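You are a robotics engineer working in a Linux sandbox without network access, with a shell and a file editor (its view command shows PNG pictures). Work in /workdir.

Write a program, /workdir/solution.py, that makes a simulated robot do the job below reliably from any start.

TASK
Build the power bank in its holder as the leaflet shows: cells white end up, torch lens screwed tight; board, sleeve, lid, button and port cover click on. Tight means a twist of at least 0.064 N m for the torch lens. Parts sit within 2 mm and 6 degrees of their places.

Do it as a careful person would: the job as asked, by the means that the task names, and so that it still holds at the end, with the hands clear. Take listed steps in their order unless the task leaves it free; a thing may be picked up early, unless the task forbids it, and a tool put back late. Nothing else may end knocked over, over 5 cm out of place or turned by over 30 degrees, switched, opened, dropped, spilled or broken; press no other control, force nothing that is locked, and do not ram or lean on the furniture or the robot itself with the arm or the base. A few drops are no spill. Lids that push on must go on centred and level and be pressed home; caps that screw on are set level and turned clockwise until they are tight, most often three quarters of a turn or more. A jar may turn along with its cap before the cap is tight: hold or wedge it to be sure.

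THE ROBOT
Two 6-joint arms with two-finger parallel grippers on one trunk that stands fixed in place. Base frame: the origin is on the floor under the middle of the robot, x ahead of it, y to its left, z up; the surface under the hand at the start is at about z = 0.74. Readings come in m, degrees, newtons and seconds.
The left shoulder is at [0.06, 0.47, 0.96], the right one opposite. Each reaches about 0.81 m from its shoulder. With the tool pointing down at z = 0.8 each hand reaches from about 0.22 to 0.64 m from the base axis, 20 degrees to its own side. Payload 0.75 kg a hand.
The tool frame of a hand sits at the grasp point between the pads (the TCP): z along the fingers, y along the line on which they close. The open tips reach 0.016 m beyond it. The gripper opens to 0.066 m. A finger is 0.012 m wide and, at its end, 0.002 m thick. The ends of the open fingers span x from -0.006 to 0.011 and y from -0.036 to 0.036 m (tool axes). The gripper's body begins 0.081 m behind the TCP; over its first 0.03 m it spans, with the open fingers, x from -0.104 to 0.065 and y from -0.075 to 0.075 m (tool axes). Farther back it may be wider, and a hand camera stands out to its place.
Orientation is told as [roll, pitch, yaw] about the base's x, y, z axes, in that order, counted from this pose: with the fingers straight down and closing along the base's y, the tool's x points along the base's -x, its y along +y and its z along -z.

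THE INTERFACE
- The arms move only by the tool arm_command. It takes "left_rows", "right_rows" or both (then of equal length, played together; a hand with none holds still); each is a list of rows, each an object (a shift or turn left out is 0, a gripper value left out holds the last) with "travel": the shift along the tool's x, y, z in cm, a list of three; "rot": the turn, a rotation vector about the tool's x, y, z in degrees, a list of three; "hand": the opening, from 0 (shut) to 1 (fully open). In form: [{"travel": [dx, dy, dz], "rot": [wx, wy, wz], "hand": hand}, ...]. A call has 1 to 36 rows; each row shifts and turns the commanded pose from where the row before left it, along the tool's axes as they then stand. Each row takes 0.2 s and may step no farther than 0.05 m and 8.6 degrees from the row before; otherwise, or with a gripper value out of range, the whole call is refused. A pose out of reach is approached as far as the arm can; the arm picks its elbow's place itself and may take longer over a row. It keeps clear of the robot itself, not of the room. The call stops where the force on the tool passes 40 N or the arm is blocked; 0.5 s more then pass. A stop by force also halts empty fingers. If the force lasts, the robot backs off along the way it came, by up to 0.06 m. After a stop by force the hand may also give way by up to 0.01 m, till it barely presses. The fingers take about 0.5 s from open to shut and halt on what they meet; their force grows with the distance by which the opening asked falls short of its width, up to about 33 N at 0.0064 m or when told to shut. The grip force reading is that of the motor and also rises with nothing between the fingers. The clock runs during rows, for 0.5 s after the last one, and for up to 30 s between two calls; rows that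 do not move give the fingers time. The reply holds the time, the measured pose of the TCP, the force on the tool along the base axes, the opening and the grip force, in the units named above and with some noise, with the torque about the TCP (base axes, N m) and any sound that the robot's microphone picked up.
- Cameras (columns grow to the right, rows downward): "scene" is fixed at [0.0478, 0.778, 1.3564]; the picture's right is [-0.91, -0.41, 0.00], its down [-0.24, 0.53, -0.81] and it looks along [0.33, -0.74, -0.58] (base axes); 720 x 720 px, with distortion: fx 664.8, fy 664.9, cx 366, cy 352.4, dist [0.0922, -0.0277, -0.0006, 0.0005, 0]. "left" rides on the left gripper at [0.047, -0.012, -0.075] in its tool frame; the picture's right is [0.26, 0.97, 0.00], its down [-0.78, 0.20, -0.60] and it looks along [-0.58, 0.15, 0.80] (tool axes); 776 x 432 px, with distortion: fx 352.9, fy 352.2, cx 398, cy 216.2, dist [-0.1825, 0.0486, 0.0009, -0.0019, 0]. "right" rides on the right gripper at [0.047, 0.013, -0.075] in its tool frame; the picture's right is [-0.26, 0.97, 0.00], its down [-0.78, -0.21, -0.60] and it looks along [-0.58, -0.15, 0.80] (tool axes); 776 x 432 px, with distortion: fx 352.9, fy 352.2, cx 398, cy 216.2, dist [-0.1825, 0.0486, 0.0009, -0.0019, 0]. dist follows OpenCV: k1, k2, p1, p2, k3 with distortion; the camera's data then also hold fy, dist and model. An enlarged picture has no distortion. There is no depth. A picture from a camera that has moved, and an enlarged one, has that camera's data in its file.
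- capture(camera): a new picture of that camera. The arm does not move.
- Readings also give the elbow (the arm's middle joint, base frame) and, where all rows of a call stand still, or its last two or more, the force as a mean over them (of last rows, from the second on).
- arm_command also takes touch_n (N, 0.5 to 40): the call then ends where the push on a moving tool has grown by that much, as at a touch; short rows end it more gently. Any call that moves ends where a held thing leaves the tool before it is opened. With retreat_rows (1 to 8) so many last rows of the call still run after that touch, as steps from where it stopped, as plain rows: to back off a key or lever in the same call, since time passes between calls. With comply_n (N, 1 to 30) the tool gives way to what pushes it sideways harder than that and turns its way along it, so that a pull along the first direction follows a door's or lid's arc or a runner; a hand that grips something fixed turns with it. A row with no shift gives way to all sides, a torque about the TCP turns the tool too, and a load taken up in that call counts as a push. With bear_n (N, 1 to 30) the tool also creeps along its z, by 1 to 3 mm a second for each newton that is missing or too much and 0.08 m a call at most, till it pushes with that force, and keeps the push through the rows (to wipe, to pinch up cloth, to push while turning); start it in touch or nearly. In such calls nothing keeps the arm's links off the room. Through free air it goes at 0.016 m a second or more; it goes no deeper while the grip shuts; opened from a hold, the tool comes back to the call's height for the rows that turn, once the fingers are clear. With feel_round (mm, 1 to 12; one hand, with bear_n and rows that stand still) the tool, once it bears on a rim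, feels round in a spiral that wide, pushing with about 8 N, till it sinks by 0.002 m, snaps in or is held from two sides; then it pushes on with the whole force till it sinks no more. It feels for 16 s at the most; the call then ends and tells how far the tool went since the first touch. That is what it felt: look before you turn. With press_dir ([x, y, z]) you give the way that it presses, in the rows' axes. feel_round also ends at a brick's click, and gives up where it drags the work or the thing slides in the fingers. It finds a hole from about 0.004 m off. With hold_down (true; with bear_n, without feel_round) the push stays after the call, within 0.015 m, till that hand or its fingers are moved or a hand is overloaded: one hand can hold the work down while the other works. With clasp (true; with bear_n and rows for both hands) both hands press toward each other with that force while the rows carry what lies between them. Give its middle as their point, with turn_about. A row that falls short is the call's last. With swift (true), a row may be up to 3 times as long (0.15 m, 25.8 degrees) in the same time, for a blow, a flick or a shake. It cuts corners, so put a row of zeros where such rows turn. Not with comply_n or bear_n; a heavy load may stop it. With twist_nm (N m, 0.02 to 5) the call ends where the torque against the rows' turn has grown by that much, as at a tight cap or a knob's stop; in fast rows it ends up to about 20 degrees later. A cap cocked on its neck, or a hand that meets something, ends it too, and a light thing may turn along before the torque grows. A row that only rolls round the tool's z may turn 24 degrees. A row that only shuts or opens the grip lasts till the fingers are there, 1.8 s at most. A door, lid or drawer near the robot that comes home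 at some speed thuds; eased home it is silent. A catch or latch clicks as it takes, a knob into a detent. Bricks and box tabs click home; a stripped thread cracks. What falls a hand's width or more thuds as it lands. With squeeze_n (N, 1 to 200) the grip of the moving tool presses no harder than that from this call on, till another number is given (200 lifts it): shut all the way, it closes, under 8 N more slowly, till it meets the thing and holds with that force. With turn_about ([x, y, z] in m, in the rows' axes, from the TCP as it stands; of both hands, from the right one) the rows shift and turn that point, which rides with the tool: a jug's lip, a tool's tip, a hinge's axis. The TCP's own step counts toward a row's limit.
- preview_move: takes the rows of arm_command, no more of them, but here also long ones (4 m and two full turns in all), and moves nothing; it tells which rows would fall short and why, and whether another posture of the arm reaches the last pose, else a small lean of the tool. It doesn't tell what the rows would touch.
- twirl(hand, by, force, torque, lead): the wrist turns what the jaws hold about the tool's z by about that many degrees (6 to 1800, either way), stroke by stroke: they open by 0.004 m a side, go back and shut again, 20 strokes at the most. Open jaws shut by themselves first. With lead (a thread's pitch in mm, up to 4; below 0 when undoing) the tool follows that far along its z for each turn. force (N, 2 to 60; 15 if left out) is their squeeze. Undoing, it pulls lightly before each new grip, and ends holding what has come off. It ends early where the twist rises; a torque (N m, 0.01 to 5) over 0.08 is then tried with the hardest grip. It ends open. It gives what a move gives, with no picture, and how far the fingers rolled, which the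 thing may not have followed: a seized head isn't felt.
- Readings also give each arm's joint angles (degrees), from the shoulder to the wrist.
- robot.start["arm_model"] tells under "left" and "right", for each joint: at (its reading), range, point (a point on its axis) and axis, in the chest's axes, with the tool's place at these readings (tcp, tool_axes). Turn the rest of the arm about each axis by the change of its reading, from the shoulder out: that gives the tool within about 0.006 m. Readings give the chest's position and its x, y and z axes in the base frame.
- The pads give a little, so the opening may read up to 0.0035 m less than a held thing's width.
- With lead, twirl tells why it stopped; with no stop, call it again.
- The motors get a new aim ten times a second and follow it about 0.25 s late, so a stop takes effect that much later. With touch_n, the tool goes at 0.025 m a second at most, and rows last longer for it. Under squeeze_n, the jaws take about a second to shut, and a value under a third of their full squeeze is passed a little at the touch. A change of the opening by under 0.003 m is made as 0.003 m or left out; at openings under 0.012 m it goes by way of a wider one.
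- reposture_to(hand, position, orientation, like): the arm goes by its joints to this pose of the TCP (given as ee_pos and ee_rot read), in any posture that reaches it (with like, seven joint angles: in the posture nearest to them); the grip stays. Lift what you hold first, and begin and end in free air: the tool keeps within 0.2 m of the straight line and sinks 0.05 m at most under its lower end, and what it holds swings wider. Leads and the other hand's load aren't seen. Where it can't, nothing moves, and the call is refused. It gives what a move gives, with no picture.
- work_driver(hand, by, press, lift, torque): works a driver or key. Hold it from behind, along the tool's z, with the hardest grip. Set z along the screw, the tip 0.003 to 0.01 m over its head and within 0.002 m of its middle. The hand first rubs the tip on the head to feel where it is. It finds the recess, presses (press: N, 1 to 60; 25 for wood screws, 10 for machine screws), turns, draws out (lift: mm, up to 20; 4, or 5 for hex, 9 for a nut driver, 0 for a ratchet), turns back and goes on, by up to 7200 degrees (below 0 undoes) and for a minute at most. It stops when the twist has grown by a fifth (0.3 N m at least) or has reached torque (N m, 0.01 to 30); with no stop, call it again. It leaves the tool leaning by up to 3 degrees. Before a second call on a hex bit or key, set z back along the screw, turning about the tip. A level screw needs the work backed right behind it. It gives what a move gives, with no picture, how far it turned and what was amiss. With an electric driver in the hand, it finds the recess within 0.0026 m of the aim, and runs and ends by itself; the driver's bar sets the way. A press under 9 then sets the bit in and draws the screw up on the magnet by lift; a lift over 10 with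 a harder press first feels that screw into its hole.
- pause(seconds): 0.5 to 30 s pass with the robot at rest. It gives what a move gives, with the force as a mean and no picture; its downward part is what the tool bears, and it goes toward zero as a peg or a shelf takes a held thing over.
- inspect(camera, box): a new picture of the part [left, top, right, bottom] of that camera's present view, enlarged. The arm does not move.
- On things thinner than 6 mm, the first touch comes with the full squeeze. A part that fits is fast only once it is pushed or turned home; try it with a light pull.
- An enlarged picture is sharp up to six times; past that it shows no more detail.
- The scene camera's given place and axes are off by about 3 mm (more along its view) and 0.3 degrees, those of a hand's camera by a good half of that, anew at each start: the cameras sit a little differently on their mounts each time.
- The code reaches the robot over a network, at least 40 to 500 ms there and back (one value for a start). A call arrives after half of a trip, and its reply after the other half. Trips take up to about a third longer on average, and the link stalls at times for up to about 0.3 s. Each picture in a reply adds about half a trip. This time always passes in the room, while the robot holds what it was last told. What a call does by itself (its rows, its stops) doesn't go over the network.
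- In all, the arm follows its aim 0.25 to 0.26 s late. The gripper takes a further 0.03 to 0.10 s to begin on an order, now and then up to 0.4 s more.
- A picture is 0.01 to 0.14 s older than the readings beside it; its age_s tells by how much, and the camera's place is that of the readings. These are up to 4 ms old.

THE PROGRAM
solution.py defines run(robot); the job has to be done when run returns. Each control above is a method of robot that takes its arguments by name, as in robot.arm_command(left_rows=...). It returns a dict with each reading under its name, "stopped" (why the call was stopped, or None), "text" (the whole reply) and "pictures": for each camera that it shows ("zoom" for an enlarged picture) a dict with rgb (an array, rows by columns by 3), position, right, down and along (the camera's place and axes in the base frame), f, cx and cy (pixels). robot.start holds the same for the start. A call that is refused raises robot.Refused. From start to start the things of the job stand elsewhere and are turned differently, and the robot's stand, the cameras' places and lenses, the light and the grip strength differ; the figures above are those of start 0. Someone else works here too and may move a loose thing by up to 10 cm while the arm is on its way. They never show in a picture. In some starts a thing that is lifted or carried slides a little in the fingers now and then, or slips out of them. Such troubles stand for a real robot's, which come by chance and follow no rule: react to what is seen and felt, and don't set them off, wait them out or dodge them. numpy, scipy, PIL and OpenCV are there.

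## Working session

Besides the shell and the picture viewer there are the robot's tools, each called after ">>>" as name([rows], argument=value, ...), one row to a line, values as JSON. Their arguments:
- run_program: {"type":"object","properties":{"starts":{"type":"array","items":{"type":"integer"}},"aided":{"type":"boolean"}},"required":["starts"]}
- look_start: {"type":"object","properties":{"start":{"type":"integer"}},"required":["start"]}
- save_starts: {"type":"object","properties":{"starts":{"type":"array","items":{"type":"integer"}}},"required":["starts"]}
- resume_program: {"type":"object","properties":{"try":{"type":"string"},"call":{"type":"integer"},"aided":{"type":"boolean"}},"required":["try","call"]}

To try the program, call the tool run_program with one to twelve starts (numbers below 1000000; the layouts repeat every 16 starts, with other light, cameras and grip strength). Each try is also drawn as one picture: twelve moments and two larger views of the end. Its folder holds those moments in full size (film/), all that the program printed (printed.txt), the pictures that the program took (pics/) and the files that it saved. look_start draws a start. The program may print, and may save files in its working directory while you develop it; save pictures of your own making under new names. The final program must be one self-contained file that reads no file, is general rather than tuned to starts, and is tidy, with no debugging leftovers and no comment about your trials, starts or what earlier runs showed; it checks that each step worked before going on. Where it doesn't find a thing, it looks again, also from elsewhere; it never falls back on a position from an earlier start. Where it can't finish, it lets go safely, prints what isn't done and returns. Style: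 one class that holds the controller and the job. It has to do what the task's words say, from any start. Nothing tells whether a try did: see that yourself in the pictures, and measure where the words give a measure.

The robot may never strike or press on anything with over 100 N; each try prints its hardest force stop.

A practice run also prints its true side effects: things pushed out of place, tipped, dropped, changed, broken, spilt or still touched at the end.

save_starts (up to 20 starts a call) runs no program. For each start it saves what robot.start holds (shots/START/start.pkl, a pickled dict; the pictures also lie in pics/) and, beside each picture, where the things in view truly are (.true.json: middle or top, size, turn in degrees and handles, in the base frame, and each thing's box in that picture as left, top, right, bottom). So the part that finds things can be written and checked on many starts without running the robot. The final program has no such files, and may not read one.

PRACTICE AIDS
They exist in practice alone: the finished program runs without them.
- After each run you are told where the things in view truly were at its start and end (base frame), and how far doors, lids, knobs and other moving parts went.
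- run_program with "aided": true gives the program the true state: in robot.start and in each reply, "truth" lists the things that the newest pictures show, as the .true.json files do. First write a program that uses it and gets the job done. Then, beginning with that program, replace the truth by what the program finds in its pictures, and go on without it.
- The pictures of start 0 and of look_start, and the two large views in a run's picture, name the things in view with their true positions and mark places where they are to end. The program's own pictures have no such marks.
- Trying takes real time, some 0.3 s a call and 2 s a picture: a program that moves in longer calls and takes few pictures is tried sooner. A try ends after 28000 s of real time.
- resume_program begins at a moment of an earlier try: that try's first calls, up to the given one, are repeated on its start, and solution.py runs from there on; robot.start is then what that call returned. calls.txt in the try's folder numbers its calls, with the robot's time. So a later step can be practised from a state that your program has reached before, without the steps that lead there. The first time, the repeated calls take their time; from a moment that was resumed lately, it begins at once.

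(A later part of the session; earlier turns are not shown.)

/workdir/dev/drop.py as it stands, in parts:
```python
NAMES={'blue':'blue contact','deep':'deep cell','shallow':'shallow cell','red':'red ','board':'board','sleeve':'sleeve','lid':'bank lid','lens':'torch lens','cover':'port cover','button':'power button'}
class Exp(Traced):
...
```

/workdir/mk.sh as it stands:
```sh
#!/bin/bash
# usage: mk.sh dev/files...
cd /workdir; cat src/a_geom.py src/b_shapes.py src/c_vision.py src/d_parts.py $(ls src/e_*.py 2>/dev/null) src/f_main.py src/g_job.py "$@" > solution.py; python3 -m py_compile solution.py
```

```bash
cd /workdir; sed -n 1,340p src/g_job.py
```

```text
    # ------------------------------------------------------------ planning

    def gaps(self, T, opening, solids):
        """How far the fingers and the gripper's body stay from the solids and the table, as shares of what they need."""
        fingers, body = apply(T, finger_points(opening)), apply(T, BODY_POINTS)
        return np.array([min(clearance(fingers, solids), fingers[:, 2].min() - TABLE + 0.005) / 0.0015,
                         min(clearance(body, solids), body[:, 2].min() - TABLE) / 0.006])

    def stance_cost(self, arm, T, opening, solids, rise):
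        """What it costs to stand at T and rise from there; infinite where the arm can't or would touch something."""
        q = joints_for(arm.shoulder, T)
        if wrist_of(T)[0] < 0.2 or abs(q[3]) > 75 * DEG or not 12 * DEG < q[4] < 118 * DEG or abs(q[5]) > 167 * DEG:
            return np.inf
        spare = min(self.spare(arm, T), self.spare(arm, shifted(T, rise * UP)))
        if spare < SPARE or (gaps := self.gaps(T, opening, solids)).min() < 1:
            return np.inf
        return reach_cost(spare) + np.sum(3 / gaps ** 2) + 0.1 * q[5] ** 2 + (T[2, 1] / 0.2) ** 2

    def obstacles(self, near, *leave_out):
        return self.solids(leave_out, near[:3, 3], 0.22) + self.fixtures

    def stances(self, arm, part, task=None, ignore=()):
        """For each grip, the cost and pose of the best stance where a task lets go of the part, or else where it stands."""
        where, rise = part.pose, 0.02
        if task:
            where, rise = shifted(self.canted(task), max(task.leave, 0) * UP), task.top + 0.008 - max(task.leave, 0)
        solids = self.obstacles(where, part, *ignore)
        found = [(np.inf, None)] * len(grips_of(part.kind))
        for roll in (0.0,) if task or KINDS[part.kind].turns == ROUND else (0.0, ROLL, -ROLL):
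            extra = ROLL_COST * abs(roll) / ROLL
            for k, (grip, holds) in enumerate(zip(grips_of(part.kind), holds_of(part.kind, roll))):
                if found[k][0] > extra and (grip.precise or not (task and task.base)):
                    tools = where @ holds
                    for T in tools[(spare_reach(arm.shoulder, wrist_of(tools)) > 0) & upright_enough(tools[:, 2])]:
                        found[k] = min(found[k], (extra + self.stance_cost(arm, T, grip.opening, solids, rise), T), key=lambda s: s[0])
        return found

    def best_carry(self, arm, part, task, starts, ends):
        """The cheapest grip with which one arm takes the part from the one set of stances to the other."""
        grips = grips_of(part.kind)
        tried = [carry.grip for carry in self.failures if carry.arm is arm]
        costs = [grip.cost + start[0] + end[0] + sum(2 * (other is grip) + (abs(other.lean - grip.lean) < 10 * DEG) for other in tried)
                 for grip, start, end in zip(grips, starts, ends)]
        best = int(np.argmin(costs))
        return Record(cost=costs[best], arm=arm, part=part, task=task, grip=grips[best], pick=starts[best][1], place=ends[best][1])

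    def free_spots(self, part):
        """The poses in which a part could be put on the bare table, in the middle of the bench; a fallen one also halfway up."""
        (length, width, _), turns = KINDS[part.kind].size, KINDS[part.kind].turns
        room = 10 * (turns == ROUND)
        spots = self.free_places(part, length + room, width + room, np.arange(0, 360 / turns, 15))
        return spots + [spot for tilt in halfway(part) for spot in self.turned_spots(part, tilt)]

    def turned_spots(self, part, tilt):
        length, width, _ = np.ptp(apply(tilt, hull_points(part.kind)), axis=0) / MM
        length = max(length, KINDS[part.kind].size[0])
        return [spot @ tilt for spot in self.free_places(part, length + 10, max(width, 40), np.arange(0, 360, 30))]

    def free_places(self, part, length, width, yaws):
        front = self.all_of("holder")[0].pose[0, 3] - 0.21
        rim = raised(oblong(length + 16, width + 16, -0.8, step=8)[0], 0) * MM
        area = np.vstack([rim * share for share in (1, 0.65, 0.3)])
        spots = np.array([flat_pose(x, y, TABLE, yaw * DEG)
                          for x in front + np.arange(0.03, 0.3, 0.02) for y in np.arange(-0.34, 0.41, 0.02) for yaw in yaws])
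        cells = np.round((np.einsum("sij,pj->spi", spots[:, :2, :3], area) + spots[:, None, :2, 3] - PLAN[0, 0]) / PLAN_STEP).astype(int)
        return [spot for spot in spots[self.bare[cells[..., 0], cells[..., 1]].all(1)]
                if clearance(apply(spot, area) + 0.005 * UP, self.solids([part], spot[:3, 3], 0.09) + self.fixtures) > 0.002]

    def reach_costs(self, kind, spots):
        """For each arm, spot and grip, about what it costs to hold a part there."""
        holds, spots = holds_of(kind), np.reshape(spots, (-1, 4, 4))
        wrists = np.einsum("sij,gtj->sgti", spots[:, :3, :3], wrist_of(holds)) + spots[:, None, None, :3, 3]
        usable = upright_enough(np.einsum("sj,gtjk->sgtk", spots[:, 2, :3], holds[..., :3, :3])) & (wrists[..., 0] > 0.2)
        for corner in BODY_CORNERS:
            usable &= np.einsum("sj,gtj->sgt", spots[:, 2], holds @ corner) > TABLE + 0.006
        return [reach_cost(np.where(usable, spare_reach(arm.shoulder, wrists), 0).max(-1) - 0.005) + [grip.cost for grip in grips_of(kind)]
                for arm in self.arms]

    def relay(self, part, starts, spots, ends=None, limit=np.inf, ignore=()):
        """The first half of the cheapest way by one of these spots, with the cost of the whole; None if it passes the limit."""
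        if not spots:
            return None
        best, reach, spots = None, self.reach_costs(part.kind, spots), np.array(spots)
        ends = ends or [[(0.0, None)] * len(starts[0])] * 2
        first, second = (np.array([(r + [cost for cost, _ in each]).min(1) for r, each in zip(reach, stances)]) for stances in (starts, ends))
        hopes = first.min(0) + second.min(0) + RELAY_COST
        for tried in range(40):
            index = hopes.argmin()
            if hopes[index] + 1 >= limit or (best and tried >= 10):
                break
            giver, taker = first[:, index].argmin(), second[:, index].argmin()
            tips = np.isclose(tilt_of(spots[index]), TIPPED)
            task = changed(RECIPES["tip" if tips else "table"], base=None, offset=spots[index], tips=tips)
            there = {k: self.stances(self.arms[k], part, task, ignore) for k in {giver, taker}}
            carry = self.best_carry(self.arms[giver], part, task, starts[giver], there[giver])
            carry.then = self.best_carry(self.arms[taker], part, task, there[taker], ends[taker])
            carry.cost += RELAY_COST + carry.then.cost
            if carry.cost < limit:
                best, limit = carry, carry.cost
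            alike = (spots[:, :3, :3] * spots[index, :3, :3]).sum((1, 2)) > 2.8
            hopes[alike & (np.linalg.norm(spots[:, :2, 3] - spots[index, :2, 3], axis=1) < 0.03)] = np.inf
        return best

    def cheapest(self, part, task, ignore=()):
        """The best first carry toward a part's place, direct or by a stop on the table."""
        starts = [self.stances(arm, part, None, ignore) for arm in self.arms]
        ends = [self.stances(arm, part, task, ignore) for arm in self.arms]
        direct = min((self.best_carry(arm, part, task, *pair) for arm, *pair in zip(self.arms, starts, ends)), key=lambda c: c.cost)
        direct.then = direct
        if direct.cost < RELAY_COST + 1:
            return direct
        spots = self.free_spots(part)
        carry = self.relay(part, starts, spots, ends, direct.cost, ignore) or direct
        if carry.cost == np.inf and fallen(part):
            return self.righting(part, starts, spots, ignore) or direct
        return carry

    def righting(self, part, starts, spots, ignore):
        """A carry that brings a fallen part nearer to upright, or else turns it round as it lies so that this can be done."""
        anywhere = [[(0.0 if grip.precise else np.inf, None) for grip in grips_of(part.kind)]] * 2
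        if carry := self.relay(part, starts, spots, anywhere, np.inf, ignore):
            return carry
        onward = [[(cost, None) for cost in costs.min(0, initial=np.inf)] for costs in self.reach_costs(part.kind, spots)]
        rest = max(rests_of(part.kind), key=lambda T: max((T @ turn)[2, :3] @ part.pose[2, :3] for turn in symmetries(part.kind)))
        return self.relay(part, starts, self.turned_spots(part, rest), onward, np.inf, ignore)

    def plan(self, part, task):
        """The next carry that helps a part to its place: of the part itself, or of one that stands in its way; None if there is none."""
        carries = [self.cheapest(part, changed(task, cant=cant * DEG)) for cant in task.cants]
        carry = carries[np.argmin([each.cost + 0.6 * cant for each, cant in zip(carries, task.cants)])]
        if carry.cost < np.inf:
            return carry
        loose = [thing for thing in self.things if thing.kind not in ("holder", "rack") and not thing.built and thing is not part]
        wish = self.cheapest(part, task, loose)
        if wish.cost < np.inf:
            needs = [(T, each.grip.opening) for T, each in ((wish.pick, wish), (wish.then.place, wish.then)) if T is not None]
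            keep_clear = np.vstack([apply(T, np.vstack([finger_points(opening), BODY_POINTS])) for T, opening in needs])
            gaps = [min(self.gaps(T, opening, placed_solids(thing)).min() for T, opening in needs) for thing in loose]
            for thing in [loose[k] for k in np.argsort(gaps) if gaps[k] < 1]:
                spots = [spot for spot in self.free_spots(thing)
                         if np.linalg.norm(spot[:2, 3] - keep_clear[:, :2], axis=1).min() > KINDS[thing.kind].size[0] * MM / 2 + 0.03]
                if carry := self.relay(thing, [self.stances(arm, thing) for arm in self.arms], spots):
                    return carry
        return None

    def early_fetch(self):
        """A carry that brings out a part which the finished stack would hem in; None if there is no such part."""
        holder, fixtures = self.all_of("holder")[0], self.fixtures
        stack = placed_solids(Record(shape=[block(114, 51, 0, 96)], pose=holder.pose))
        for part in self.things:
            if part.kind in LATE_PARTS and np.linalg.norm((part.pose - holder.pose)[:2, 3]) < 0.14:
                now = [self.stances(arm, part) for arm in self.arms]
                self.fixtures = fixtures + stack
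                later = [self.stances(arm, part) for arm in self.arms]
                first, second = (min(cost + grip.cost for each in stances for (cost, _), grip in zip(each, grips_of(part.kind)))
                                 for stances in (now, later))
                carry = self.relay(part, now, self.free_spots(part)) if second > first + RELAY_COST else None
                self.fixtures = fixtures
                if carry:
                    return carry
        return None

    # ------------------------------------------------------------ picking

    def attach(self, arm, part, grip):
        """Enters a part in the map as held: the fingers have set it square and midway between them."""
        tool = self.tool(arm)
        meant = inverse(tool) @ likest(part.kind, part.pose, grip.pose, tool)
        square, pad = rotation(np.cross(meant[:3, 1], (0, 1, 0))), apply(meant, grip.pad)
        part.in_hand = pose(square, pad * (1, 0, 1) - square @ pad) @ inverse(tool) @ part.pose
        arm.held, arm.grip, arm.shaken = part, grip, True
        self.forget(part.slot, self.play(arm, 0.7, 0.4, 0.8, 1))

    def jostle(self, arm, task):
        """Allows for a touch having moved the held part in the fingers, and what is built."""
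        if arm.held and arm.held.kind not in SMALL_PARTS:
            self.loosen(arm.held, self.play(arm, 0.2, 0.05, 0.5, 0.15))
            arm.shaken = True
        for thing in self.things:
            if thing.built and thing.kind != "tray":
                self.loosen(thing, task.jostle ** 2 * spread_of((1, 1, 0.2), 0.7))

    def detach(self, arm):
        part = arm.held
        part.in_hand = arm.held = None
        self.forget(part.slot, DROPS[0])
        return part

    def approach(self, arm, goal, opening=None):
        """Goes to a pose by way of a look from above it; goal gives that pose as the map has it."""
        self.make_room(arm)
        room = TABLE + 0.085 - apply(goal(), self.outline_points(arm, FULL_OPENING))[:, 2].min()
        self.travel(arm, self.in_reach(arm, shifted(goal(), max(room, 0) * UP)), opening)
        self.look(arm)
        if room > 0.01:
            self.slide(arm, goal())
            self.look(arm)

    def confirm(self, arm, thing):
        """Makes sure that the last picture showed a thing, looking again from a little higher if it didn't."""
        if not (thing.seen and thing.seen.good):
            self.rise(arm, 0.02)
            self.look(arm)
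        if not (thing.seen and thing.seen.good):
            raise RuntimeError(f"the {thing.kind} isn't where it should be")

    def rehearse(self, carry):
        """Looks at a part's place with the empty hand, as the part will hide it."""
        solids = self.obstacles(carry.place)
        for back in np.arange(0.01, 0.1, 0.005):
            T = shifted(carry.place, back * (UP - carry.place[:3, 2]) / 2)
            if self.gaps(T, FULL_OPENING, solids)[0] > 7:
                break
        hold = inverse(self.goal(carry.task)) @ T
        self.approach(carry.arm, lambda: self.goal(carry.task) @ hold, FULL_OPENING)

    def grasp(self, arm, part, grip, goal, **options):
        """Shuts the fingers on a part at a pose of the tool."""
        slack = (1.7, grip.leeway, 1.3, 1.8)
        if not self.steer(arm, goal, slack, tries=12) and np.abs(self.miss(arm, goal, TIP_MIDDLE) / slack_scale(slack)).max() > 3:
            raise RuntimeError(f"the fingers don't get round the {part.kind}")
        self.set_fingers(arm, 0, **options)
        arm.width = self.reply[arm.name + "_width"]
        if not (-0.003 if grip.precise else -0.005) < arm.width + 0.0012 - grip.width < 0.003:
            self.set_fingers(arm, grip.opening, squeeze_n=200)
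            self.empty_grasps += 1
            raise RuntimeError(f"the fingers missed the {part.kind}")
        self.empty_grasps = 0
        self.attach(arm, part, grip)

    def pick(self, carry):
        arm, part = carry.arm, carry.part
        hold = inverse(part.pose) @ carry.pick

        def above(height):
            T = shifted(likest(part.kind, part.pose, hold, carry.pick), -min(self.empty_grasps, 2) * 1.2 * MM * UP)
            too_low = TABLE - 0.3 * MM - apply(T, finger_points(carry.grip.opening))[:, 2].min()
            return shifted(T, (height + max(too_low, 0)) * UP)

        self.approach(arm, lambda: above(0.035), carry.grip.opening)
        self.confirm(arm, part)
        self.slide(arm, above(0.006))
        self.look(arm)
        self.grasp(arm, part, carry.grip, above(0))
        if not self.on_seat(part, carry.task):
            self.rise(arm, 0.035)
        self.look(arm)
        self.confirm(arm, part)

    # ------------------------------------------------------------ placing

    def goal(self, task):
        """The pose at which a task's part is to end: level over its base, or as given on the table."""
        if not task.base:
            return task.offset
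        entry = task.base.pose @ shifted(task.offset, task.entry * UP)
        return flat_pose(*(entry[:3, 3] - task.entry * UP), yaw_of(entry))

    def canted(self, task):
        """A task's goal, tilted about the edge that is next to the robot."""
        return nudged(self.goal(task), np.array([0, 0, 0.022 * np.sin(task.cant), 0, -task.cant, 0]))

    def within(self, part, task, slack):
        """Whether a part stands at its goal within the slack."""
        miss = difference(part.pose, likest(part.kind, self.goal(task), np.eye(4), part.pose))
        return np.abs(miss / slack_scale(slack)).max() < 1

    def on_seat(self, part, task):
        """Whether a part that snaps on stands where it only has to be worked home."""
        return self.threaded(part, task) or (task.force and self.within(part, task, ON_SEAT))

    def threaded(self, part, task):
        """Whether a part stands round the one that it has to pass, which it would drag along if it were pulled off."""
        return task and task.over and self.within(part, task, (8, task.top / MM - 3, 10, 10))

    def above(self, carry, height):
        """The tool's pose that holds the part so high over its goal."""
        return likest(carry.part.kind, shifted(self.canted(carry.task), height * UP), inverse(carry.part.in_hand), carry.place)

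    def height(self, carry):
        """How far the part stands above its goal."""
        return carry.part.pose[2, 3] - self.canted(carry.task)[2, 3]

    def hover(self, carry, height):
        """Takes a look with the held part at a height above its goal."""
        self.slide(carry.arm, self.above(carry, height), 0.006)
        self.look(carry.arm)

    def land(self, carry, height, attempt=0, depth=0.004):
        """Sets the held part down on what it meets at a height above its goal, farther round with each attempt; gives its miss."""
        arm, point = carry.arm, carry.part.in_hand[:3, 3]
        goal = shifted(self.above(carry, height), rot_z(2.4 * attempt)[:, 0] * 0.4 * MM * np.sqrt(max(attempt - 2, 0)))
        self.tap(arm, goal, point, depth)
        self.jostle(arm, carry.task)
        return self.miss(arm, goal, point) * LEVEL

    def lower(self, carry, line, to):
        """Lowers the held part, harder where it sticks, till the tool is so high above a pose; tells whether it got there."""
        arm, point, stalls = carry.arm, carry.part.in_hand[:3, 3], 0
        while (height := self.height(carry)) > to + 0.002 and stalls < 3:
            goal = shifted(line, max(height - 0.006, to - 0.002) * UP)
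            self.slide(arm, goal, 0.003, lead=2.5 * stalls * self.strain(arm, point))
            self.jostle(arm, carry.task)
            if self.height(carry) > height - 0.002:
                stalls += 1
            elif stalls:
                stalls -= 1
            else:
                self.correct(arm, self.miss(arm, goal, point), point)
        return stalls < 3

    def enter(self, carry, rim, depth):
        """Works the held part past a rim and on down to a depth, both as heights above its goal."""
        landings, sunk = [rim], False
        for attempt in range(36):
            if sunk or attempt % 3 == 0:
                self.hover(carry, rim + 0.006)
            level = np.clip(np.median(landings), rim - 0.003, rim)
            miss = self.land(carry, level, attempt)
            landings.append(self.height(carry))
            sunk, trim = landings[-1] < level - SUNK, carry.arm.trim
            if sunk and self.lower(carry, shifted(self.tool(carry.arm), -landings[-1] * UP), depth):
                return
            carry.arm.trim = trim
            self.correct(carry.arm, miss, carry.part.in_hand[:3, 3])
        raise RuntimeError(f"the {carry.part.kind} doesn't go in")

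    def centre(self, carry, height):
        """Sets the held part down again and again till it stands right over its goal."""
        for attempt in range(30):
            if attempt % 6 == 0:
                self.hover(carry, height + 0.006)
            miss = self.land(carry, height)
            if np.abs(miss / slack_scale(carry.task.slack)).max() < 1 + attempt / 20:
                return
            self.correct(carry.arm, miss, carry.part.in_hand[:3, 3])
        raise RuntimeError(f"the {carry.part.kind} can't be centred")

    def engage(self, carry, beside, inside):
        """Sets the held part down again and again till it is in a close fit, and pushes it home if it snaps."""
```

```bash
cd /workdir; sed -n 340,676p src/g_job.py
```

```text
        """Sets the held part down again and again till it is in a close fit, and pushes it home if it snaps."""
        arm, task, pushed = carry.arm, carry.task, True
        mark, highest = carry.part.in_hand[:3, 3], -np.inf
        for attempt in range(16 if task.over else 36):
            if pushed or attempt % 4 == 0:
                self.hover(carry, beside + 0.006)
            point, gate = carry.part.in_hand[:3, 3], (beside + inside) / 2 + min(attempt, 14) * 0.1 * MM
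            miss = self.land(carry, beside, max(attempt - 4, 0), 0.006)
            off = np.abs(miss / slack_scale(task.slack)).max()
            highest = max(highest, apply(self.reading(arm), mark)[2])
            pushed = centred = off < 1.2 + 0.05 * attempt
            if centred and self.height(carry) > gate:
                self.push(arm, task, 9, point)
            sunk = apply(self.reading(arm), mark)[2] < highest - 0.55 * (beside - inside) and self.height(carry) < beside - MM
            if (centred and self.height(carry) < gate) or (sunk and off < 3.5):
                pushed, highest = True, -np.inf
                self.push(arm, task, task.force, point, 0.0025)
                if not task.force or self.height(carry) < inside + (0.5 + 0.1 * attempt) * MM:
                    return
            if self.snapped:
                return
            self.correct(arm, miss, point)
        raise RuntimeError(f"the {carry.part.kind} doesn't go on")

    def push(self, arm, task, force, point, travel=0.02):
        """Presses straight down on a point, harder step by step, till something snaps in or the point slides away."""
        q, start, strain = self.joints(arm), apply(self.tool(arm), point), self.strain(arm, point)
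        for level in np.arange(force % 6 + 6, force + 1, 6):
            drive = np.clip(2 * level * strain / looseness(arm.shoulder, q)[1], -1, 1) * (1 - SHOULDER / 2)
            if (self.snapped or self.send(arm, [self.aim_for(arm, q + level * strain, drive)] * 3)
                    or np.linalg.norm((way := apply(self.tool(arm), point) - start)[:2]) > 0.003 or -way[2] > travel):
                break
        self.send(arm, [self.aim_for(arm, self.joints(arm) + 3 * strain)] * 2)
        self.jostle(arm, task)

    def bring_down(self, carry):
        """Carries the held part over its goal, and down round the part that it has to pass."""
        task, first = carry.task, carry
        if task.over:
            guide = self.all_of(task.over)[0]
            offset = pose(None, (self.goal(task) - guide.pose)[2, 3] * UP)
            first = changed(carry, task=changed(task, base=guide, offset=offset, entry=task.top))
            self.watched.append(guide)
        self.approach(carry.arm, lambda: self.above(first, task.top + 0.015))
        self.confirm(carry.arm, carry.part)
        if task.over:
            self.steer(carry.arm, self.above(first, task.top + 0.005), (1, 2, 0.8, 0.8), carry.part.in_hand[:3, 3])
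            self.enter(first, task.top, task.top - 0.008)
            self.lower(carry, self.above(carry, 0), task.rim + 0.005)

    def place(self, carry):
        """Brings the held part to its goal and lets go of it."""
        arm, part, task = carry.arm, carry.part, carry.task
        if not self.on_seat(part, task):
            self.bring_down(carry)
        if task.rim and self.height(carry) > task.rim - 0.005:
            self.enter(carry, task.rim, task.leave if task.seat is None else task.seat[0] + 0.005)
        if task.seat is not None and task.seat[0] > task.seat[1]:
            self.engage(carry, *task.seat)
        elif task.seat is not None:
            self.centre(carry, task.seat[0])
        elif not task.rim:
            self.hover(carry, task.leave + 0.004)
            self.steer(arm, self.above(carry, task.leave), task.slack, part.in_hand[:3, 3], 20)
        self.release(arm, task, 0.03)
        if task.tips:
            self.remove(part)
            self.search(part.kind, [flat_pose(*task.offset[:2, 3], TABLE, yaw_of(task.offset))])
        else:
            self.look(arm)
            self.confirm(arm, part)

    def release(self, arm, task, rise):
        """Lets go and rises; the map then has the part at its goal, about as surely as what it stands on."""
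        self.set_fingers(arm, arm.grip.opening - 0.002, squeeze_n=200)
        part = self.detach(arm)
        part.pose = self.goal(task)
        self.forget(part.slot, LET_GO)
        if task.base:
            self.tie(part, task.base, LET_GO)
        self.rise(arm, rise)

    # ------------------------------------------------------------ finishing off

    def touch(self, part, spot):
        """Sets shut fingertips down on a spot of a part; gives the arm, and the point of its tool that touches."""
        solids = self.obstacles(part.pose, part)

        def point(R):
            return TIP_MIDDLE - (TIP_HALF_WIDTH * np.clip(R[2, 0] / 0.1, -1, 1), 0, 0)

        def above(R, height):
            return pose(R, apply(part.pose, spot) + height * UP - R @ point(R))

        options = [(self.stance_cost(arm, above(R, 0.002), 0, solids, 0.02) + (lean / 16) ** 2, arm, R) for arm in self.arms
                   for lean in LEANS for R in [rot_z(yaw * DEG) @ DOWN @ rot_y(lean * DEG) for yaw in range(0, 360, 15)]]
        cost, arm, R = min(options, key=lambda option: option[0])
        if cost == np.inf:
            raise RuntimeError(f"no hand can touch the {part.kind}")
        self.approach(arm, lambda: above(R, 0.025), 0.03)
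        self.slide(arm, above(R, 0.01), 0.006, opening=0)
        self.steer(arm, above(R, 0.005), (1, 1.5, 2, 3), point(R))
        self.tap(arm, above(R, 0), point(R), depth=0.004)
        return arm, point(R)

    def look_again(self, arm, part):
        """Lifts the fingertips off a part and sees where that now stands."""
        self.rise(arm, 0.03)
        self.set_fingers(arm, 0.05)
        self.loosen(part, spread_of((1.5, 1.5, 3), (3, 3, 1.5)))
        self.look(arm)
        self.confirm(arm, part)

    def press(self, part, task):
        """Presses a part home with the shut fingers."""
        arm, point = self.touch(part, task.spot)
        self.push(arm, task, task.force, point)
        self.look_again(arm, part)

    def drag(self, part, spot, by):
        """Draws a part along under the shut fingers."""
        arm, _ = self.touch(part, spot)
        self.slide(arm, shifted(self.tool(arm), by - 0.005 * UP), 0.002)
        self.look_again(arm, part)

    def coax(self, part, task):
        """Draws a plate off the rim on which it has caught, by the spot that is farthest from its place."""
        goal = likest(part.kind, self.goal(task), np.eye(4), part.pose)
        spots = grid_points((0, -32, 32), (0, -9, 9), KINDS[part.kind].size[2])
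        misses = apply(goal, spots) - apply(part.pose, spots)
        worst = np.argmax(np.linalg.norm(misses, axis=1) - 0.03 * np.linalg.norm(spots, axis=1))
        downhill = part.pose[:3, 2] * (1, 1, 0)
        self.drag(part, spots[worst], misses[worst] * (1.5, 1.5, 0) + 0.006 * downhill / max(np.linalg.norm(downhill), 0.05))

    def best_stroke(self, part):
        """The arm, the grip and the pose to begin at, for the longest stroke that turns a round part."""
        solids = self.obstacles(part.pose, part)
        strokes = []
        for arm in self.arms:
            for grip, holds in zip(grips_of(part.kind), holds_of(part.kind)):
                tools = flat_pose(*part.pose[:3, 3]) @ holds[::-1]
                costs = np.array([self.stance_cost(arm, T, grip.opening, solids, 0.008) for T in tools])
                for first, T in enumerate(tools):
                    worst = np.maximum.accumulate(np.roll(costs, -first)[:9])
                    strokes.append((min(worst[1:] + grip.cost - np.arange(8) * 1.5), arm, grip, T))
        return min(strokes, key=lambda stroke: stroke[0])[1:]

    def stroke(self, arm, task):
        """Turns the held part clockwise as far as the arm can; gives the angle, and whether the twist ended it."""
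        part, start, axis = arm.held, self.tool(arm), self.goal(task)[:3, 3]
        solids = self.obstacles(part.pose, part)
        centred = likest(part.kind, flat_pose(*axis[:2], part.pose[2, 3]), inverse(part.in_hand), start)
        path = []
        for angle in np.arange(1, 25) * -5 * DEG:
            T = pose(None, axis) @ flat_pose(0, 0, 0, angle) @ pose(None, -axis) @ centred
            if path and self.stance_cost(arm, shifted(T, 0.003 * UP), arm.grip.opening, solids, 0.005) == np.inf:
                break
            path.append(shifted(T, -0.002 * UP))
        stopped = self.follow(arm, path, twist_nm=TWIST)
        return -difference(self.tool(arm), start)[5], stopped

    def screw(self, part, task):
        """Turns a part on its neck, stroke by stroke, till the twist stops two strokes in a row; tells whether it did."""
        arm, grip, start = self.best_stroke(part)
        hold = inverse(flat_pose(*part.pose[:3, 3])) @ start

        def above(height):
            goal = self.goal(task)[:3, 3]
            return flat_pose(*goal[:2], goal[2] + np.clip(part.pose[2, 3] - goal[2], 0, task.seat[1]) + height) @ hold

        self.approach(arm, lambda: above(0.02), grip.opening)
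        turned, stops = 0.0, 0
        for _ in range(40):
            self.grasp(arm, part, grip, above(0), squeeze_n=SCREW_SQUEEZE * max(1, turned / (900 * DEG)))
            angle, stopped = self.stroke(arm, task)
            self.release(arm, task, 0.02)
            turned, stops = turned + angle, stops + 1 if stopped else 0
            if stops >= 2 and angle < 30 * DEG:
                return True
            self.follow(arm, self.way(arm, self.tool(arm), above(0.02)), grip.opening)
            self.look(arm)
            if turned > 1600 * DEG or not self.within(part, task, ON_SEAT):
                break
        return False

    def secure(self, part, task):
        """Finishes off a part if it stands at its place; tells whether it is now as it should be."""
        if part.kind == "lens":
            return self.within(part, task, ON_SEAT) and self.screw(part, task)
        if task.force:
            for _ in range(2):
                if not self.snapped and task.spot is not None and self.on_seat(part, task):
                    self.press(part, task)
            return self.snapped and self.within(part, task, NEAR)
        for _ in range(6):
            if part.kind == "blue" and self.within(part, task, NEAR) and not self.within(part, task, HOME):
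                self.coax(part, task)
        return self.within(part, task, CELL_HOME if part.kind == "cell" else HOME)

    # ------------------------------------------------------------ the job

    def free_hands(self, task=None):
        """Puts down what a hand still holds, on the table if it comes away freely, and lifts both hands clear."""
        for arm in self.arms:
            try:
                if (part := arm.held) and not self.threaded(part, task):
                    self.rise(arm, max(TABLE + 0.115 - part.pose[2, 3], 0.01), 0.006)
                    starts = [[(0.0 if other is arm and grip is arm.grip else np.inf, None) for grip in grips_of(part.kind)] for other in self.arms]
                    if carry := self.relay(part, starts, self.free_spots(part)):
                        self.place(carry)
            except RuntimeError as trouble:
                print(f"While putting it aside: {trouble}.")
            if arm.held:
                self.slide(arm, shifted(self.tool(arm), self.settled(arm.held)[:3, 3] - arm.held.pose[:3, 3]), 0.006, opening=0)
                self.set_fingers(arm, arm.grip.opening, squeeze_n=200)
                self.detach(arm)
            if self.tool(arm)[2, 3] < TABLE + 0.15:
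                self.rise(arm, 0.035)

    def settled(self, part):
        """Where a part would come to rest if it sank straight down."""
        points, solids, drop = apply(part.pose, hull_points(part.kind)), self.solids([part]), 0.0
        while points[:, 2].min() - drop > TABLE + MM and clearance(points - drop * UP, solids) > -0.5 * MM:
            drop += MM
        return shifted(part.pose, -drop * UP)

    def loose_parts(self, kind, task):
        """The parts of a kind that are still to be fitted, the nearest first and those that have fallen beside the holder last."""
        while all(thing.built for thing in self.all_of(kind)):
            self.search(kind)
        goal = self.goal(task)[:3, 3]

        def order(thing):
            distance = np.linalg.norm((middle_of(kind, thing.pose) - goal)[:2])
            return fallen(thing) and distance > 0.07, distance

        return sorted((thing for thing in self.all_of(kind) if not thing.built), key=order)

    def at_goal(self, part, task, distance=0.016):
        return part.kind == task.kind and np.linalg.norm((part.pose - self.goal(task))[:2, 3]) < distance

    def guesses(self, part, task):
        """Where a part that has got out of hand may have come to rest."""
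        goal = self.goal(task)
        if not self.at_goal(part, task, 0.03):
            return [self.settled(part)]
        return [shifted(goal, 0.002 * UP), self.settled(part), shifted(goal, task.entry * UP)]

    def install(self, kind, base, at):
        """Takes one step after another, by where the map has the part, till that is in its place; gives the part."""
        task = changed(RECIPES[kind], kind=kind, base=self.all_of(base)[0], offset=pose(None, np.array(at) * MM))
        self.snapped, self.failures, troubles = False, [], 0
        for _ in range(24):
            parts = self.loose_parts(kind, task)
            part, carry = parts[0], None
            try:
                self.watched = [part, task.base]
                if self.secure(part, task):
                    part.built = True
                    return part
                if self.at_goal(part, task):
                    parts = [part]
                carry = (kind == "deep" and self.early_fetch()) or next(filter(None, (self.plan(each, task) for each in parts)), None)
                if not carry:
                    raise RuntimeError(f"no hand can bring the {kind} to its place")
                part = carry.part
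                self.watched = [part, task.base]
                if carry.task.base and (kind, carry.arm.name) not in self.rehearsed:
                    self.rehearse(carry)
                    self.rehearsed.add((kind, carry.arm.name))
                else:
                    self.pick(carry)
                    self.snapped = False
                    self.place(carry)
            except (RuntimeError, self.robot.Refused) as trouble:
                print(f"Trying again: {trouble}.")
                self.failures += [carry] if carry else []
                self.free_hands(task)
                if (troubles := troubles + 1) > 7:
                    break
                self.remove(part)
                self.search(part.kind, self.guesses(part, task))
        raise LookupError(f"the {kind} couldn't be fitted")

    def absent_cells(self):
        """Looks at the cells in their frame from all round; drops from the map and gives those that aren't there."""
        cells = self.watched = self.all_of("cell")
        for cell in cells:
            self.loosen(cell, spread_of(1, 1))
        views = self.look_round(middle_of("deep", self.all_of("deep")[0].pose) + 0.04 * UP)
        for view in views:
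            self.place_view(view)
        absent = [cell for cell in cells if sum(self.vote(view, cell, self.examine(view, cell)) for view in views) < 0]
        for cell in absent:
            self.remove(cell)
        return absent

    def take_stock(self):
        """Maps the bench, with the holder's length along the robot's -y and the tray as a thing that has some play in it."""
        self.survey(SIGNS)
        if self.missing("holder"):
            self.search("holder")
        holder = self.all_of("holder")[0]
        holder.pose, holder.shape = holder.pose @ flat_pose(0, 0, 0, np.pi * (holder.pose[1, 0] > 0)), BARE_HOLDER
        tray = self.add_thing("tray", holder.pose, 0)
        tray.built = True
        self.tie(tray, holder, spread_of((0.5, 0.5, 0.05), (0.05, 0.05, 0.3)))

    def build(self):
        steps, checks = list(STEPS), 0
        try:
            self.take_stock()
            while steps:
                self.install(*steps[0]).step = steps[0]
                self.cover_up(steps.pop(0)[0])
                if steps and steps[0][0] == "shallow":
                    steps[:0] = [cell.step for cell in self.absent_cells()]
                    if (checks := checks + 1) > 4:
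                        raise LookupError("the cells don't stay in their frame")
            print("The power bank is built.")
        except (LookupError, RuntimeError, self.robot.Refused) as trouble:
            print(f"Giving up: {trouble}. Not fitted: {', '.join(step[0] for step in steps)}.")
            self.free_hands()
        for arm in self.arms:
            self.park(arm)

    def cover_up(self, kind):
        """Drops from the map what the part that has just been fitted hides or makes hard to tell."""
        if kind == "sleeve":
            self.things = [thing for thing in self.things if not thing.built or thing.kind == "sleeve"]
        for below in self.things:
            if below.kind in {"deep": ("tray",), "shallow": ("deep", "cell"), "lid": ("sleeve",)}.get(kind, ()):
                below.shape = [piece for piece in below.shape if piece.kind == "solid"]


def run(robot):
    Builder(robot).build()
```

```bash
cd /workdir; sed -i "s/'red':'red '/'red':'red contact'/; s/'board':'board'/'board':'charger board'/; s/'sleeve':'sleeve'/'sleeve':'bank sleeve'/" dev/drop.py; head -1 dev/drop.py; cp -r src old/src_2215; ./mk.sh dev/harness.py dev/drop.py && echo ok
```

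```text
NAMES={'blue':'blue contact','deep':'deep cell','shallow':'shallow cell','red':'red contact','board':'charger board','sleeve':'bank sleeve','lid':'bank lid','lens':'torch lens','cover':'port cover','button':'power button'}
ok
```

>>> run_program(starts=[96,97,98,99,101,102], aided=true)

```text
start 96: the program ran to its end; ended at 438 s after 204 calls; force stops 0; side effects: none; picture: runs/033_start96/film.png
truly, at the start (base frame, m): blue contact plate middle [0.34, -0.058, 0.752], turned -89.0 degrees; deep cell frame middle [0.35, 0.19, 0.752], turned -177.0 degrees; round cell middle [0.535, 0.416, 0.776], turned -88.0 degrees; round cell middle [0.536, 0.38, 0.776], turned -88.0 degrees; round cell middle [0.537, 0.344, 0.776], turned -88.0 degrees; round cell middle [0.538, 0.308, 0.776], turned -88.0 degrees; round cell middle [0.55, 0.151, 0.772], turned 78.0 degrees; round cell middle [0.347, 0.423, 0.772], turned -90.0 degrees; round cell middle [0.356, 0.298, 0.772], turned 173.0 degrees; round cell middle [0.499, 0.343, 0.776], turned -88.0 degrees; round cell middle [0.5, 0.307, 0.776], turned -88.0 degrees; round cell middle [0.378, 0.129, 0.772], turned 15.0 degrees; shallow cell frame middle [0.323, -0.335, 0.746], turned -71.0 degrees; red contact plate middle [0.428, -0.056, 0.756], turned -89.0 degrees; charger board middle [0.516, -0.054, 0.754], turned -89.0 degrees; power bank sleeve middle [0.536, -0.285, 0.781], turned 13.0 degrees
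truly, at the end (base frame, m): blue contact plate middle [0.335, -0.053, 0.752], turned -86.0 degrees; deep cell frame middle [0.349, 0.107, 0.752], turned 102.0 degrees; round cell middle [0.535, 0.416, 0.776], turned -88.0 degrees; round cell middle [0.536, 0.38, 0.776], turned -88.0 degrees; round cell middle [0.537, 0.344, 0.776], turned -88.0 degrees; round cell middle [0.538, 0.308, 0.776], turned -88.0 degrees; round cell middle [0.55, 0.151, 0.772], turned 78.0 degrees; round cell middle [0.347, 0.423, 0.772], turned -90.0 degrees; round cell middle [0.356, 0.298, 0.772], turned 173.0 degrees; round cell middle [0.499, 0.343, 0.776], turned -88.0 degrees; round cell middle [0.5, 0.307, 0.776], turned -88.0 degrees; round cell middle [0.381, 0.129, 0.772], turned 12.0 degrees; shallow cell frame middle [0.323, -0.335, 0.746], turned -71.0 degrees; red contact plate middle [0.428, -0.056, 0.756], turned -89.0 degrees; charger board middle [0.516, -0.054, 0.754], turned -89.0 degrees; power bank sleeve middle [0.325, -0.192, 0.766], turned -28.0 degrees

start 97: the program ran to its end; ended at 518 s after 226 calls; force stops 0; side effects: none; picture: runs/033_start97/film.png
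truly, at the start (base frame, m): blue contact plate middle [0.401, -0.06, 0.752], turned -94.0 degrees; deep cell frame middle [0.407, 0.142, 0.752], turned -98.0 degrees; round cell middle [0.557, 0.377, 0.776], turned -90.0 degrees; round cell middle [0.557, 0.341, 0.776], turned -90.0 degrees; round cell middle [0.557, 0.305, 0.776], turned -90.0 degrees; round cell middle [0.557, 0.269, 0.776], turned -90.0 degrees; round cell middle [0.588, 0.192, 0.772], turned 165.0 degrees; round cell middle [0.419, 0.412, 0.772], turned 161.0 degrees; round cell middle [0.458, 0.241, 0.772], turned -157.0 degrees; round cell middle [0.519, 0.305, 0.776], turned -90.0 degrees; round cell middle [0.519, 0.269, 0.776], turned -90.0 degrees; round cell middle [0.519, 0.233, 0.776], turned -90.0 degrees; shallow cell frame middle [0.442, -0.353, 0.746], turned 15.0 degrees; red contact plate middle [0.489, -0.066, 0.756], turned -94.0 degrees; charger board middle [0.709, -0.255, 0.747], turned 106.0 degrees; power bank sleeve middle [0.576, -0.25, 0.781], turned -75.0 degrees
truly, at the end (base frame, m): blue contact plate middle [0.375, -0.168, 0.743], turned -121.0 degrees; deep cell frame middle [0.409, 0.141, 0.752], turned -99.0 degrees; round cell middle [0.557, 0.377, 0.776], turned -90.0 degrees; round cell middle [0.557, 0.341, 0.776], turned -90.0 degrees; round cell middle [0.557, 0.305, 0.776], turned -90.0 degrees; round cell middle [0.557, 0.269, 0.776], turned -90.0 degrees; round cell middle [0.588, 0.192, 0.772], turned 165.0 degrees; round cell middle [0.419, 0.412, 0.772], turned 161.0 degrees; round cell middle [0.458, 0.241, 0.772], turned -157.0 degrees; round cell middle [0.519, 0.305, 0.776], turned -90.0 degrees; round cell middle [0.519, 0.269, 0.776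], turned -90.0 degrees; round cell middle [0.519, 0.233, 0.776], turned -90.0 degrees; shallow cell frame middle [0.397, -0.35, 0.746], turned 36.0 degrees; red contact plate middle [0.405, -0.208, 0.745], turned -118.0 degrees; charger board middle [0.709, -0.255, 0.747], turned 106.0 degrees; power bank sleeve middle [0.576, -0.25, 0.781], turned -75.0 degrees

start 98: the program ran to its end; ended at 598 s after 277 calls; force stops 0; side effects: none; picture: runs/033_start98/film.png
truly, at the start (base frame, m): blue contact plate middle [0.3, -0.075, 0.752], turned -90.0 degrees; deep cell frame middle [0.345, 0.075, 0.752], turned -75.0 degrees; round cell middle [0.441, 0.39, 0.776], turned -87.0 degrees; round cell middle [0.443, 0.354, 0.776], turned -87.0 degrees; round cell middle [0.445, 0.318, 0.776], turned -87.0 degrees; round cell middle [0.447, 0.282, 0.776], turned -87.0 degrees; round cell middle [0.499, 0.211, 0.772], turned 57.0 degrees; round cell middle [0.278, 0.304, 0.772], turned 49.0 degrees; round cell middle [0.405, 0.352, 0.776], turned -87.0 degrees; round cell middle [0.407, 0.316, 0.776], turned -87.0 degrees; round cell middle [0.409, 0.28, 0.776], turned -87.0 degrees; round cell middle [0.359, 0.185, 0.772], turned -136.0 degrees; shallow cell frame middle [0.337, -0.236, 0.746], turned 96.0 degrees; red contact plate middle [0.388, -0.075, 0.756], turned -90.0 degrees; charger board middle [0.486, -0.133, 0.752], turned -62.0 degrees; power bank sleeve middle [0.552, -0.269, 0.781], turned -87.0 degrees
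truly, at the end (base frame, m): blue contact plate middle [0.3, -0.075, 0.752], turned -90.0 degrees; deep cell frame middle [0.247, 0.067, 0.752], turned -45.0 degrees; round cell middle [0.441, 0.39, 0.776], turned -87.0 degrees; round cell middle [0.443, 0.354, 0.776], turned -87.0 degrees; round cell middle [0.445, 0.318, 0.776], turned -87.0 degrees; round cell middle [0.447, 0.282, 0.776], turned -87.0 degrees; round cell middle [0.499, 0.211, 0.772], turned 57.0 degrees; round cell middle [0.278, 0.304, 0.772], turned 49.0 degrees; round cell middle [0.405, 0.352, 0.776], turned -87.0 degrees; round cell middle [0.407, 0.316, 0.776], turned -87.0 degrees; round cell middle [0.409, 0.28, 0.776], turned -87.0 degrees; round cell middle [0.359, 0.185, 0.772], turned -136.0 degrees; shallow cell frame middle [0.288, -0.208, 0.746], turned 72.0 degrees; red contact plate middle [0.388, -0.075, 0.756], turned -90.0 degrees; charger board middle [0.486, -0.133, 0.752], turned -62.0 degrees; power bank sleeve middle [0.318, -0.282, 0.772], turned -107.0 degrees

start 99: the program ran to its end; ended at 555 s after 240 calls; force stops 0; side effects: none; picture: runs/033_start99/film.png
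truly, at the start (base frame, m): blue contact plate middle [0.335, -0.127, 0.752], turned -83.0 degrees; deep cell frame middle [0.363, 0.258, 0.752], turned -174.0 degrees; round cell middle [0.485, 0.394, 0.772], turned 17.0 degrees; round cell middle [0.507, 0.291, 0.776], turned -90.0 degrees; round cell middle [0.507, 0.255, 0.776], turned -90.0 degrees; round cell middle [0.507, 0.219, 0.776], turned -90.0 degrees; round cell middle [0.543, 0.14, 0.772], turned 117.0 degrees; round cell middle [0.469, 0.327, 0.776], turned -90.0 degrees; round cell middle [0.469, 0.291, 0.776], turned -90.0 degrees; round cell middle [0.469, 0.255, 0.776], turned -90.0 degrees; round cell middle [0.469, 0.219, 0.776], turned -90.0 degrees; round cell middle [0.396, 0.066, 0.772], turned 110.0 degrees; shallow cell frame middle [0.348, -0.319, 0.746], turned 114.0 degrees; red contact plate middle [0.422, -0.116, 0.756], turned -83.0 degrees; charger board middle [0.486, -0.129, 0.752], turned 109.0 degrees; power bank sleeve middle [0.628, -0.261, 0.781], turned -90.0 degrees
truly, at the end (base frame, m): blue contact plate middle [0.335, -0.127, 0.752], turned -83.0 degrees; deep cell frame middle [0.325, 0.101, 0.752], turned -176.0 degrees; round cell middle [0.485, 0.394, 0.772], turned 17.0 degrees; round cell middle [0.507, 0.291, 0.776], turned -90.0 degrees; round cell middle [0.507, 0.255, 0.776], turned -90.0 degrees; round cell middle [0.507, 0.219, 0.776], turned -90.0 degrees; round cell middle [0.543, 0.14, 0.772], turned 117.0 degrees; round cell middle [0.469, 0.327, 0.776], turned -90.0 degrees; round cell middle [0.469, 0.291, 0.776], turned -90.0 degrees; round cell middle [0.469, 0.255, 0.776], turned -90.0 degrees; round cell middle [0.469, 0.219, 0.776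], turned -90.0 degrees; round cell middle [0.399, 0.061, 0.772], turned 112.0 degrees; shallow cell frame middle [0.331, -0.322, 0.746], turned 95.0 degrees; red contact plate middle [0.422, -0.116, 0.756], turned -83.0 degrees; charger board middle [0.486, -0.129, 0.752], turned 109.0 degrees; power bank sleeve middle [0.413, -0.303, 0.766], turned -93.0 degrees

start 101: the program ran to its end; ended at 602 s after 301 calls; force stops 0; side effects: none; picture: runs/033_start101/film.png
truly, at the start (base frame, m): blue contact plate middle [0.38, -0.025, 0.752], turned -93.0 degrees; deep cell frame middle [0.435, 0.125, 0.752], turned -90.0 degrees; round cell middle [0.56, 0.421, 0.776], turned -88.0 degrees; round cell middle [0.561, 0.385, 0.776], turned -88.0 degrees; round cell middle [0.562, 0.349, 0.776], turned -88.0 degrees; round cell middle [0.611, 0.321, 0.772], turned -161.0 degrees; round cell middle [0.601, 0.208, 0.772], turned -85.0 degrees; round cell middle [0.464, 0.314, 0.772], turned -121.0 degrees; round cell middle [0.36, 0.28, 0.772], turned -112.0 degrees; round cell middle [0.524, 0.348, 0.776], turned -88.0 degrees; round cell middle [0.525, 0.312, 0.776], turned -88.0 degrees; round cell middle [0.442, 0.229, 0.772], turned 80.0 degrees; shallow cell frame middle [0.408, -0.186, 0.746], turned -120.0 degrees; red contact plate middle [0.468, -0.03, 0.756], turned -93.0 degrees; charger board middle [0.59, 0.11, 0.747], turned 84.0 degrees; power bank sleeve middle [0.679, -0.2, 0.781], turned -161.0 degrees
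truly, at the end (base frame, m): blue contact plate middle [0.38, -0.027, 0.752], turned -94.0 degrees; deep cell frame middle [0.435, 0.125, 0.752], turned -90.0 degrees; round cell middle [0.56, 0.421, 0.776], turned -88.0 degrees; round cell middle [0.561, 0.385, 0.776], turned -88.0 degrees; round cell middle [0.562, 0.349, 0.776], turned -88.0 degrees; round cell middle [0.611, 0.321, 0.772], turned -161.0 degrees; round cell middle [0.601, 0.208, 0.772], turned -85.0 degrees; round cell middle [0.464, 0.314, 0.772], turned -121.0 degrees; round cell middle [0.36, 0.28, 0.772], turned -112.0 degrees; round cell middle [0.524, 0.348, 0.776], turned -88.0 degrees; round cell middle [0.525, 0.312, 0.776], turned -88.0 degrees; round cell middle [0.442, 0.229, 0.772], turned 80.0 degrees; shallow cell frame middle [0.369, -0.263, 0.746], turned -160.0 degrees; red contact plate middle [0.365, -0.171, 0.745], turned 106.0 degrees; charger board middle [0.372, 0.099, 0.749], turned 63.0 degrees; power bank sleeve middle [0.679, -0.2, 0.781], turned -161.0 degrees

start 102: the program ran to its end; ended at 608 s after 295 calls; force stops 0; side effects: none; picture: runs/033_start102/film.png
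truly, at the start (base frame, m): blue contact plate middle [0.358, -0.076, 0.752], turned -86.0 degrees; deep cell frame middle [0.37, 0.14, 0.752], turned 28.0 degrees; round cell middle [0.5, 0.37, 0.776], turned -93.0 degrees; round cell middle [0.498, 0.334, 0.776], turned -93.0 degrees; round cell middle [0.496, 0.298, 0.776], turned -93.0 degrees; round cell middle [0.558, 0.23, 0.772], turned -78.0 degrees; round cell middle [0.546, 0.173, 0.772], turned 139.0 degrees; round cell middle [0.485, 0.427, 0.772], turned -19.0 degrees; round cell middle [0.321, 0.256, 0.772], turned 12.0 degrees; round cell middle [0.458, 0.301, 0.776], turned -93.0 degrees; round cell middle [0.456, 0.265, 0.776], turned -93.0 degrees; round cell middle [0.345, 0.061, 0.772], turned -179.0 degrees; shallow cell frame middle [0.372, -0.229, 0.746], turned 18.0 degrees; red contact plate middle [0.445, -0.07, 0.756], turned -86.0 degrees; charger board middle [0.533, -0.064, 0.754], turned -86.0 degrees; power bank sleeve middle [0.622, -0.255, 0.781], turned 105.0 degrees
truly, at the end (base frame, m): blue contact plate middle [0.401, -0.231, 0.741], turned -145.0 degrees; deep cell frame middle [0.37, 0.141, 0.752], turned 28.0 degrees; round cell middle [0.5, 0.37, 0.776], turned -93.0 degrees; round cell middle [0.498, 0.334, 0.776], turned -93.0 degrees; round cell middle [0.496, 0.298, 0.776], turned -93.0 degrees; round cell middle [0.558, 0.23, 0.772], turned -78.0 degrees; round cell middle [0.546, 0.173, 0.772], turned 139.0 degrees; round cell middle [0.485, 0.427, 0.772], turned -19.0 degrees; round cell middle [0.321, 0.256, 0.772], turned 12.0 degrees; round cell middle [0.458, 0.301, 0.776], turned -93.0 degrees; round cell middle [0.456, 0.265, 0.776], turned -93.0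 degrees; round cell middle [0.345, 0.061, 0.772], turned -179.0 degrees; shallow cell frame middle [0.305, -0.296, 0.746], turned 1.0 degrees; red contact plate middle [0.388, -0.158, 0.747], turned -148.0 degrees; charger board middle [0.398, -0.144, 0.752], turned 13.0 degrees; power bank sleeve middle [0.622, -0.255, 0.781], turned 105.0 degrees
```

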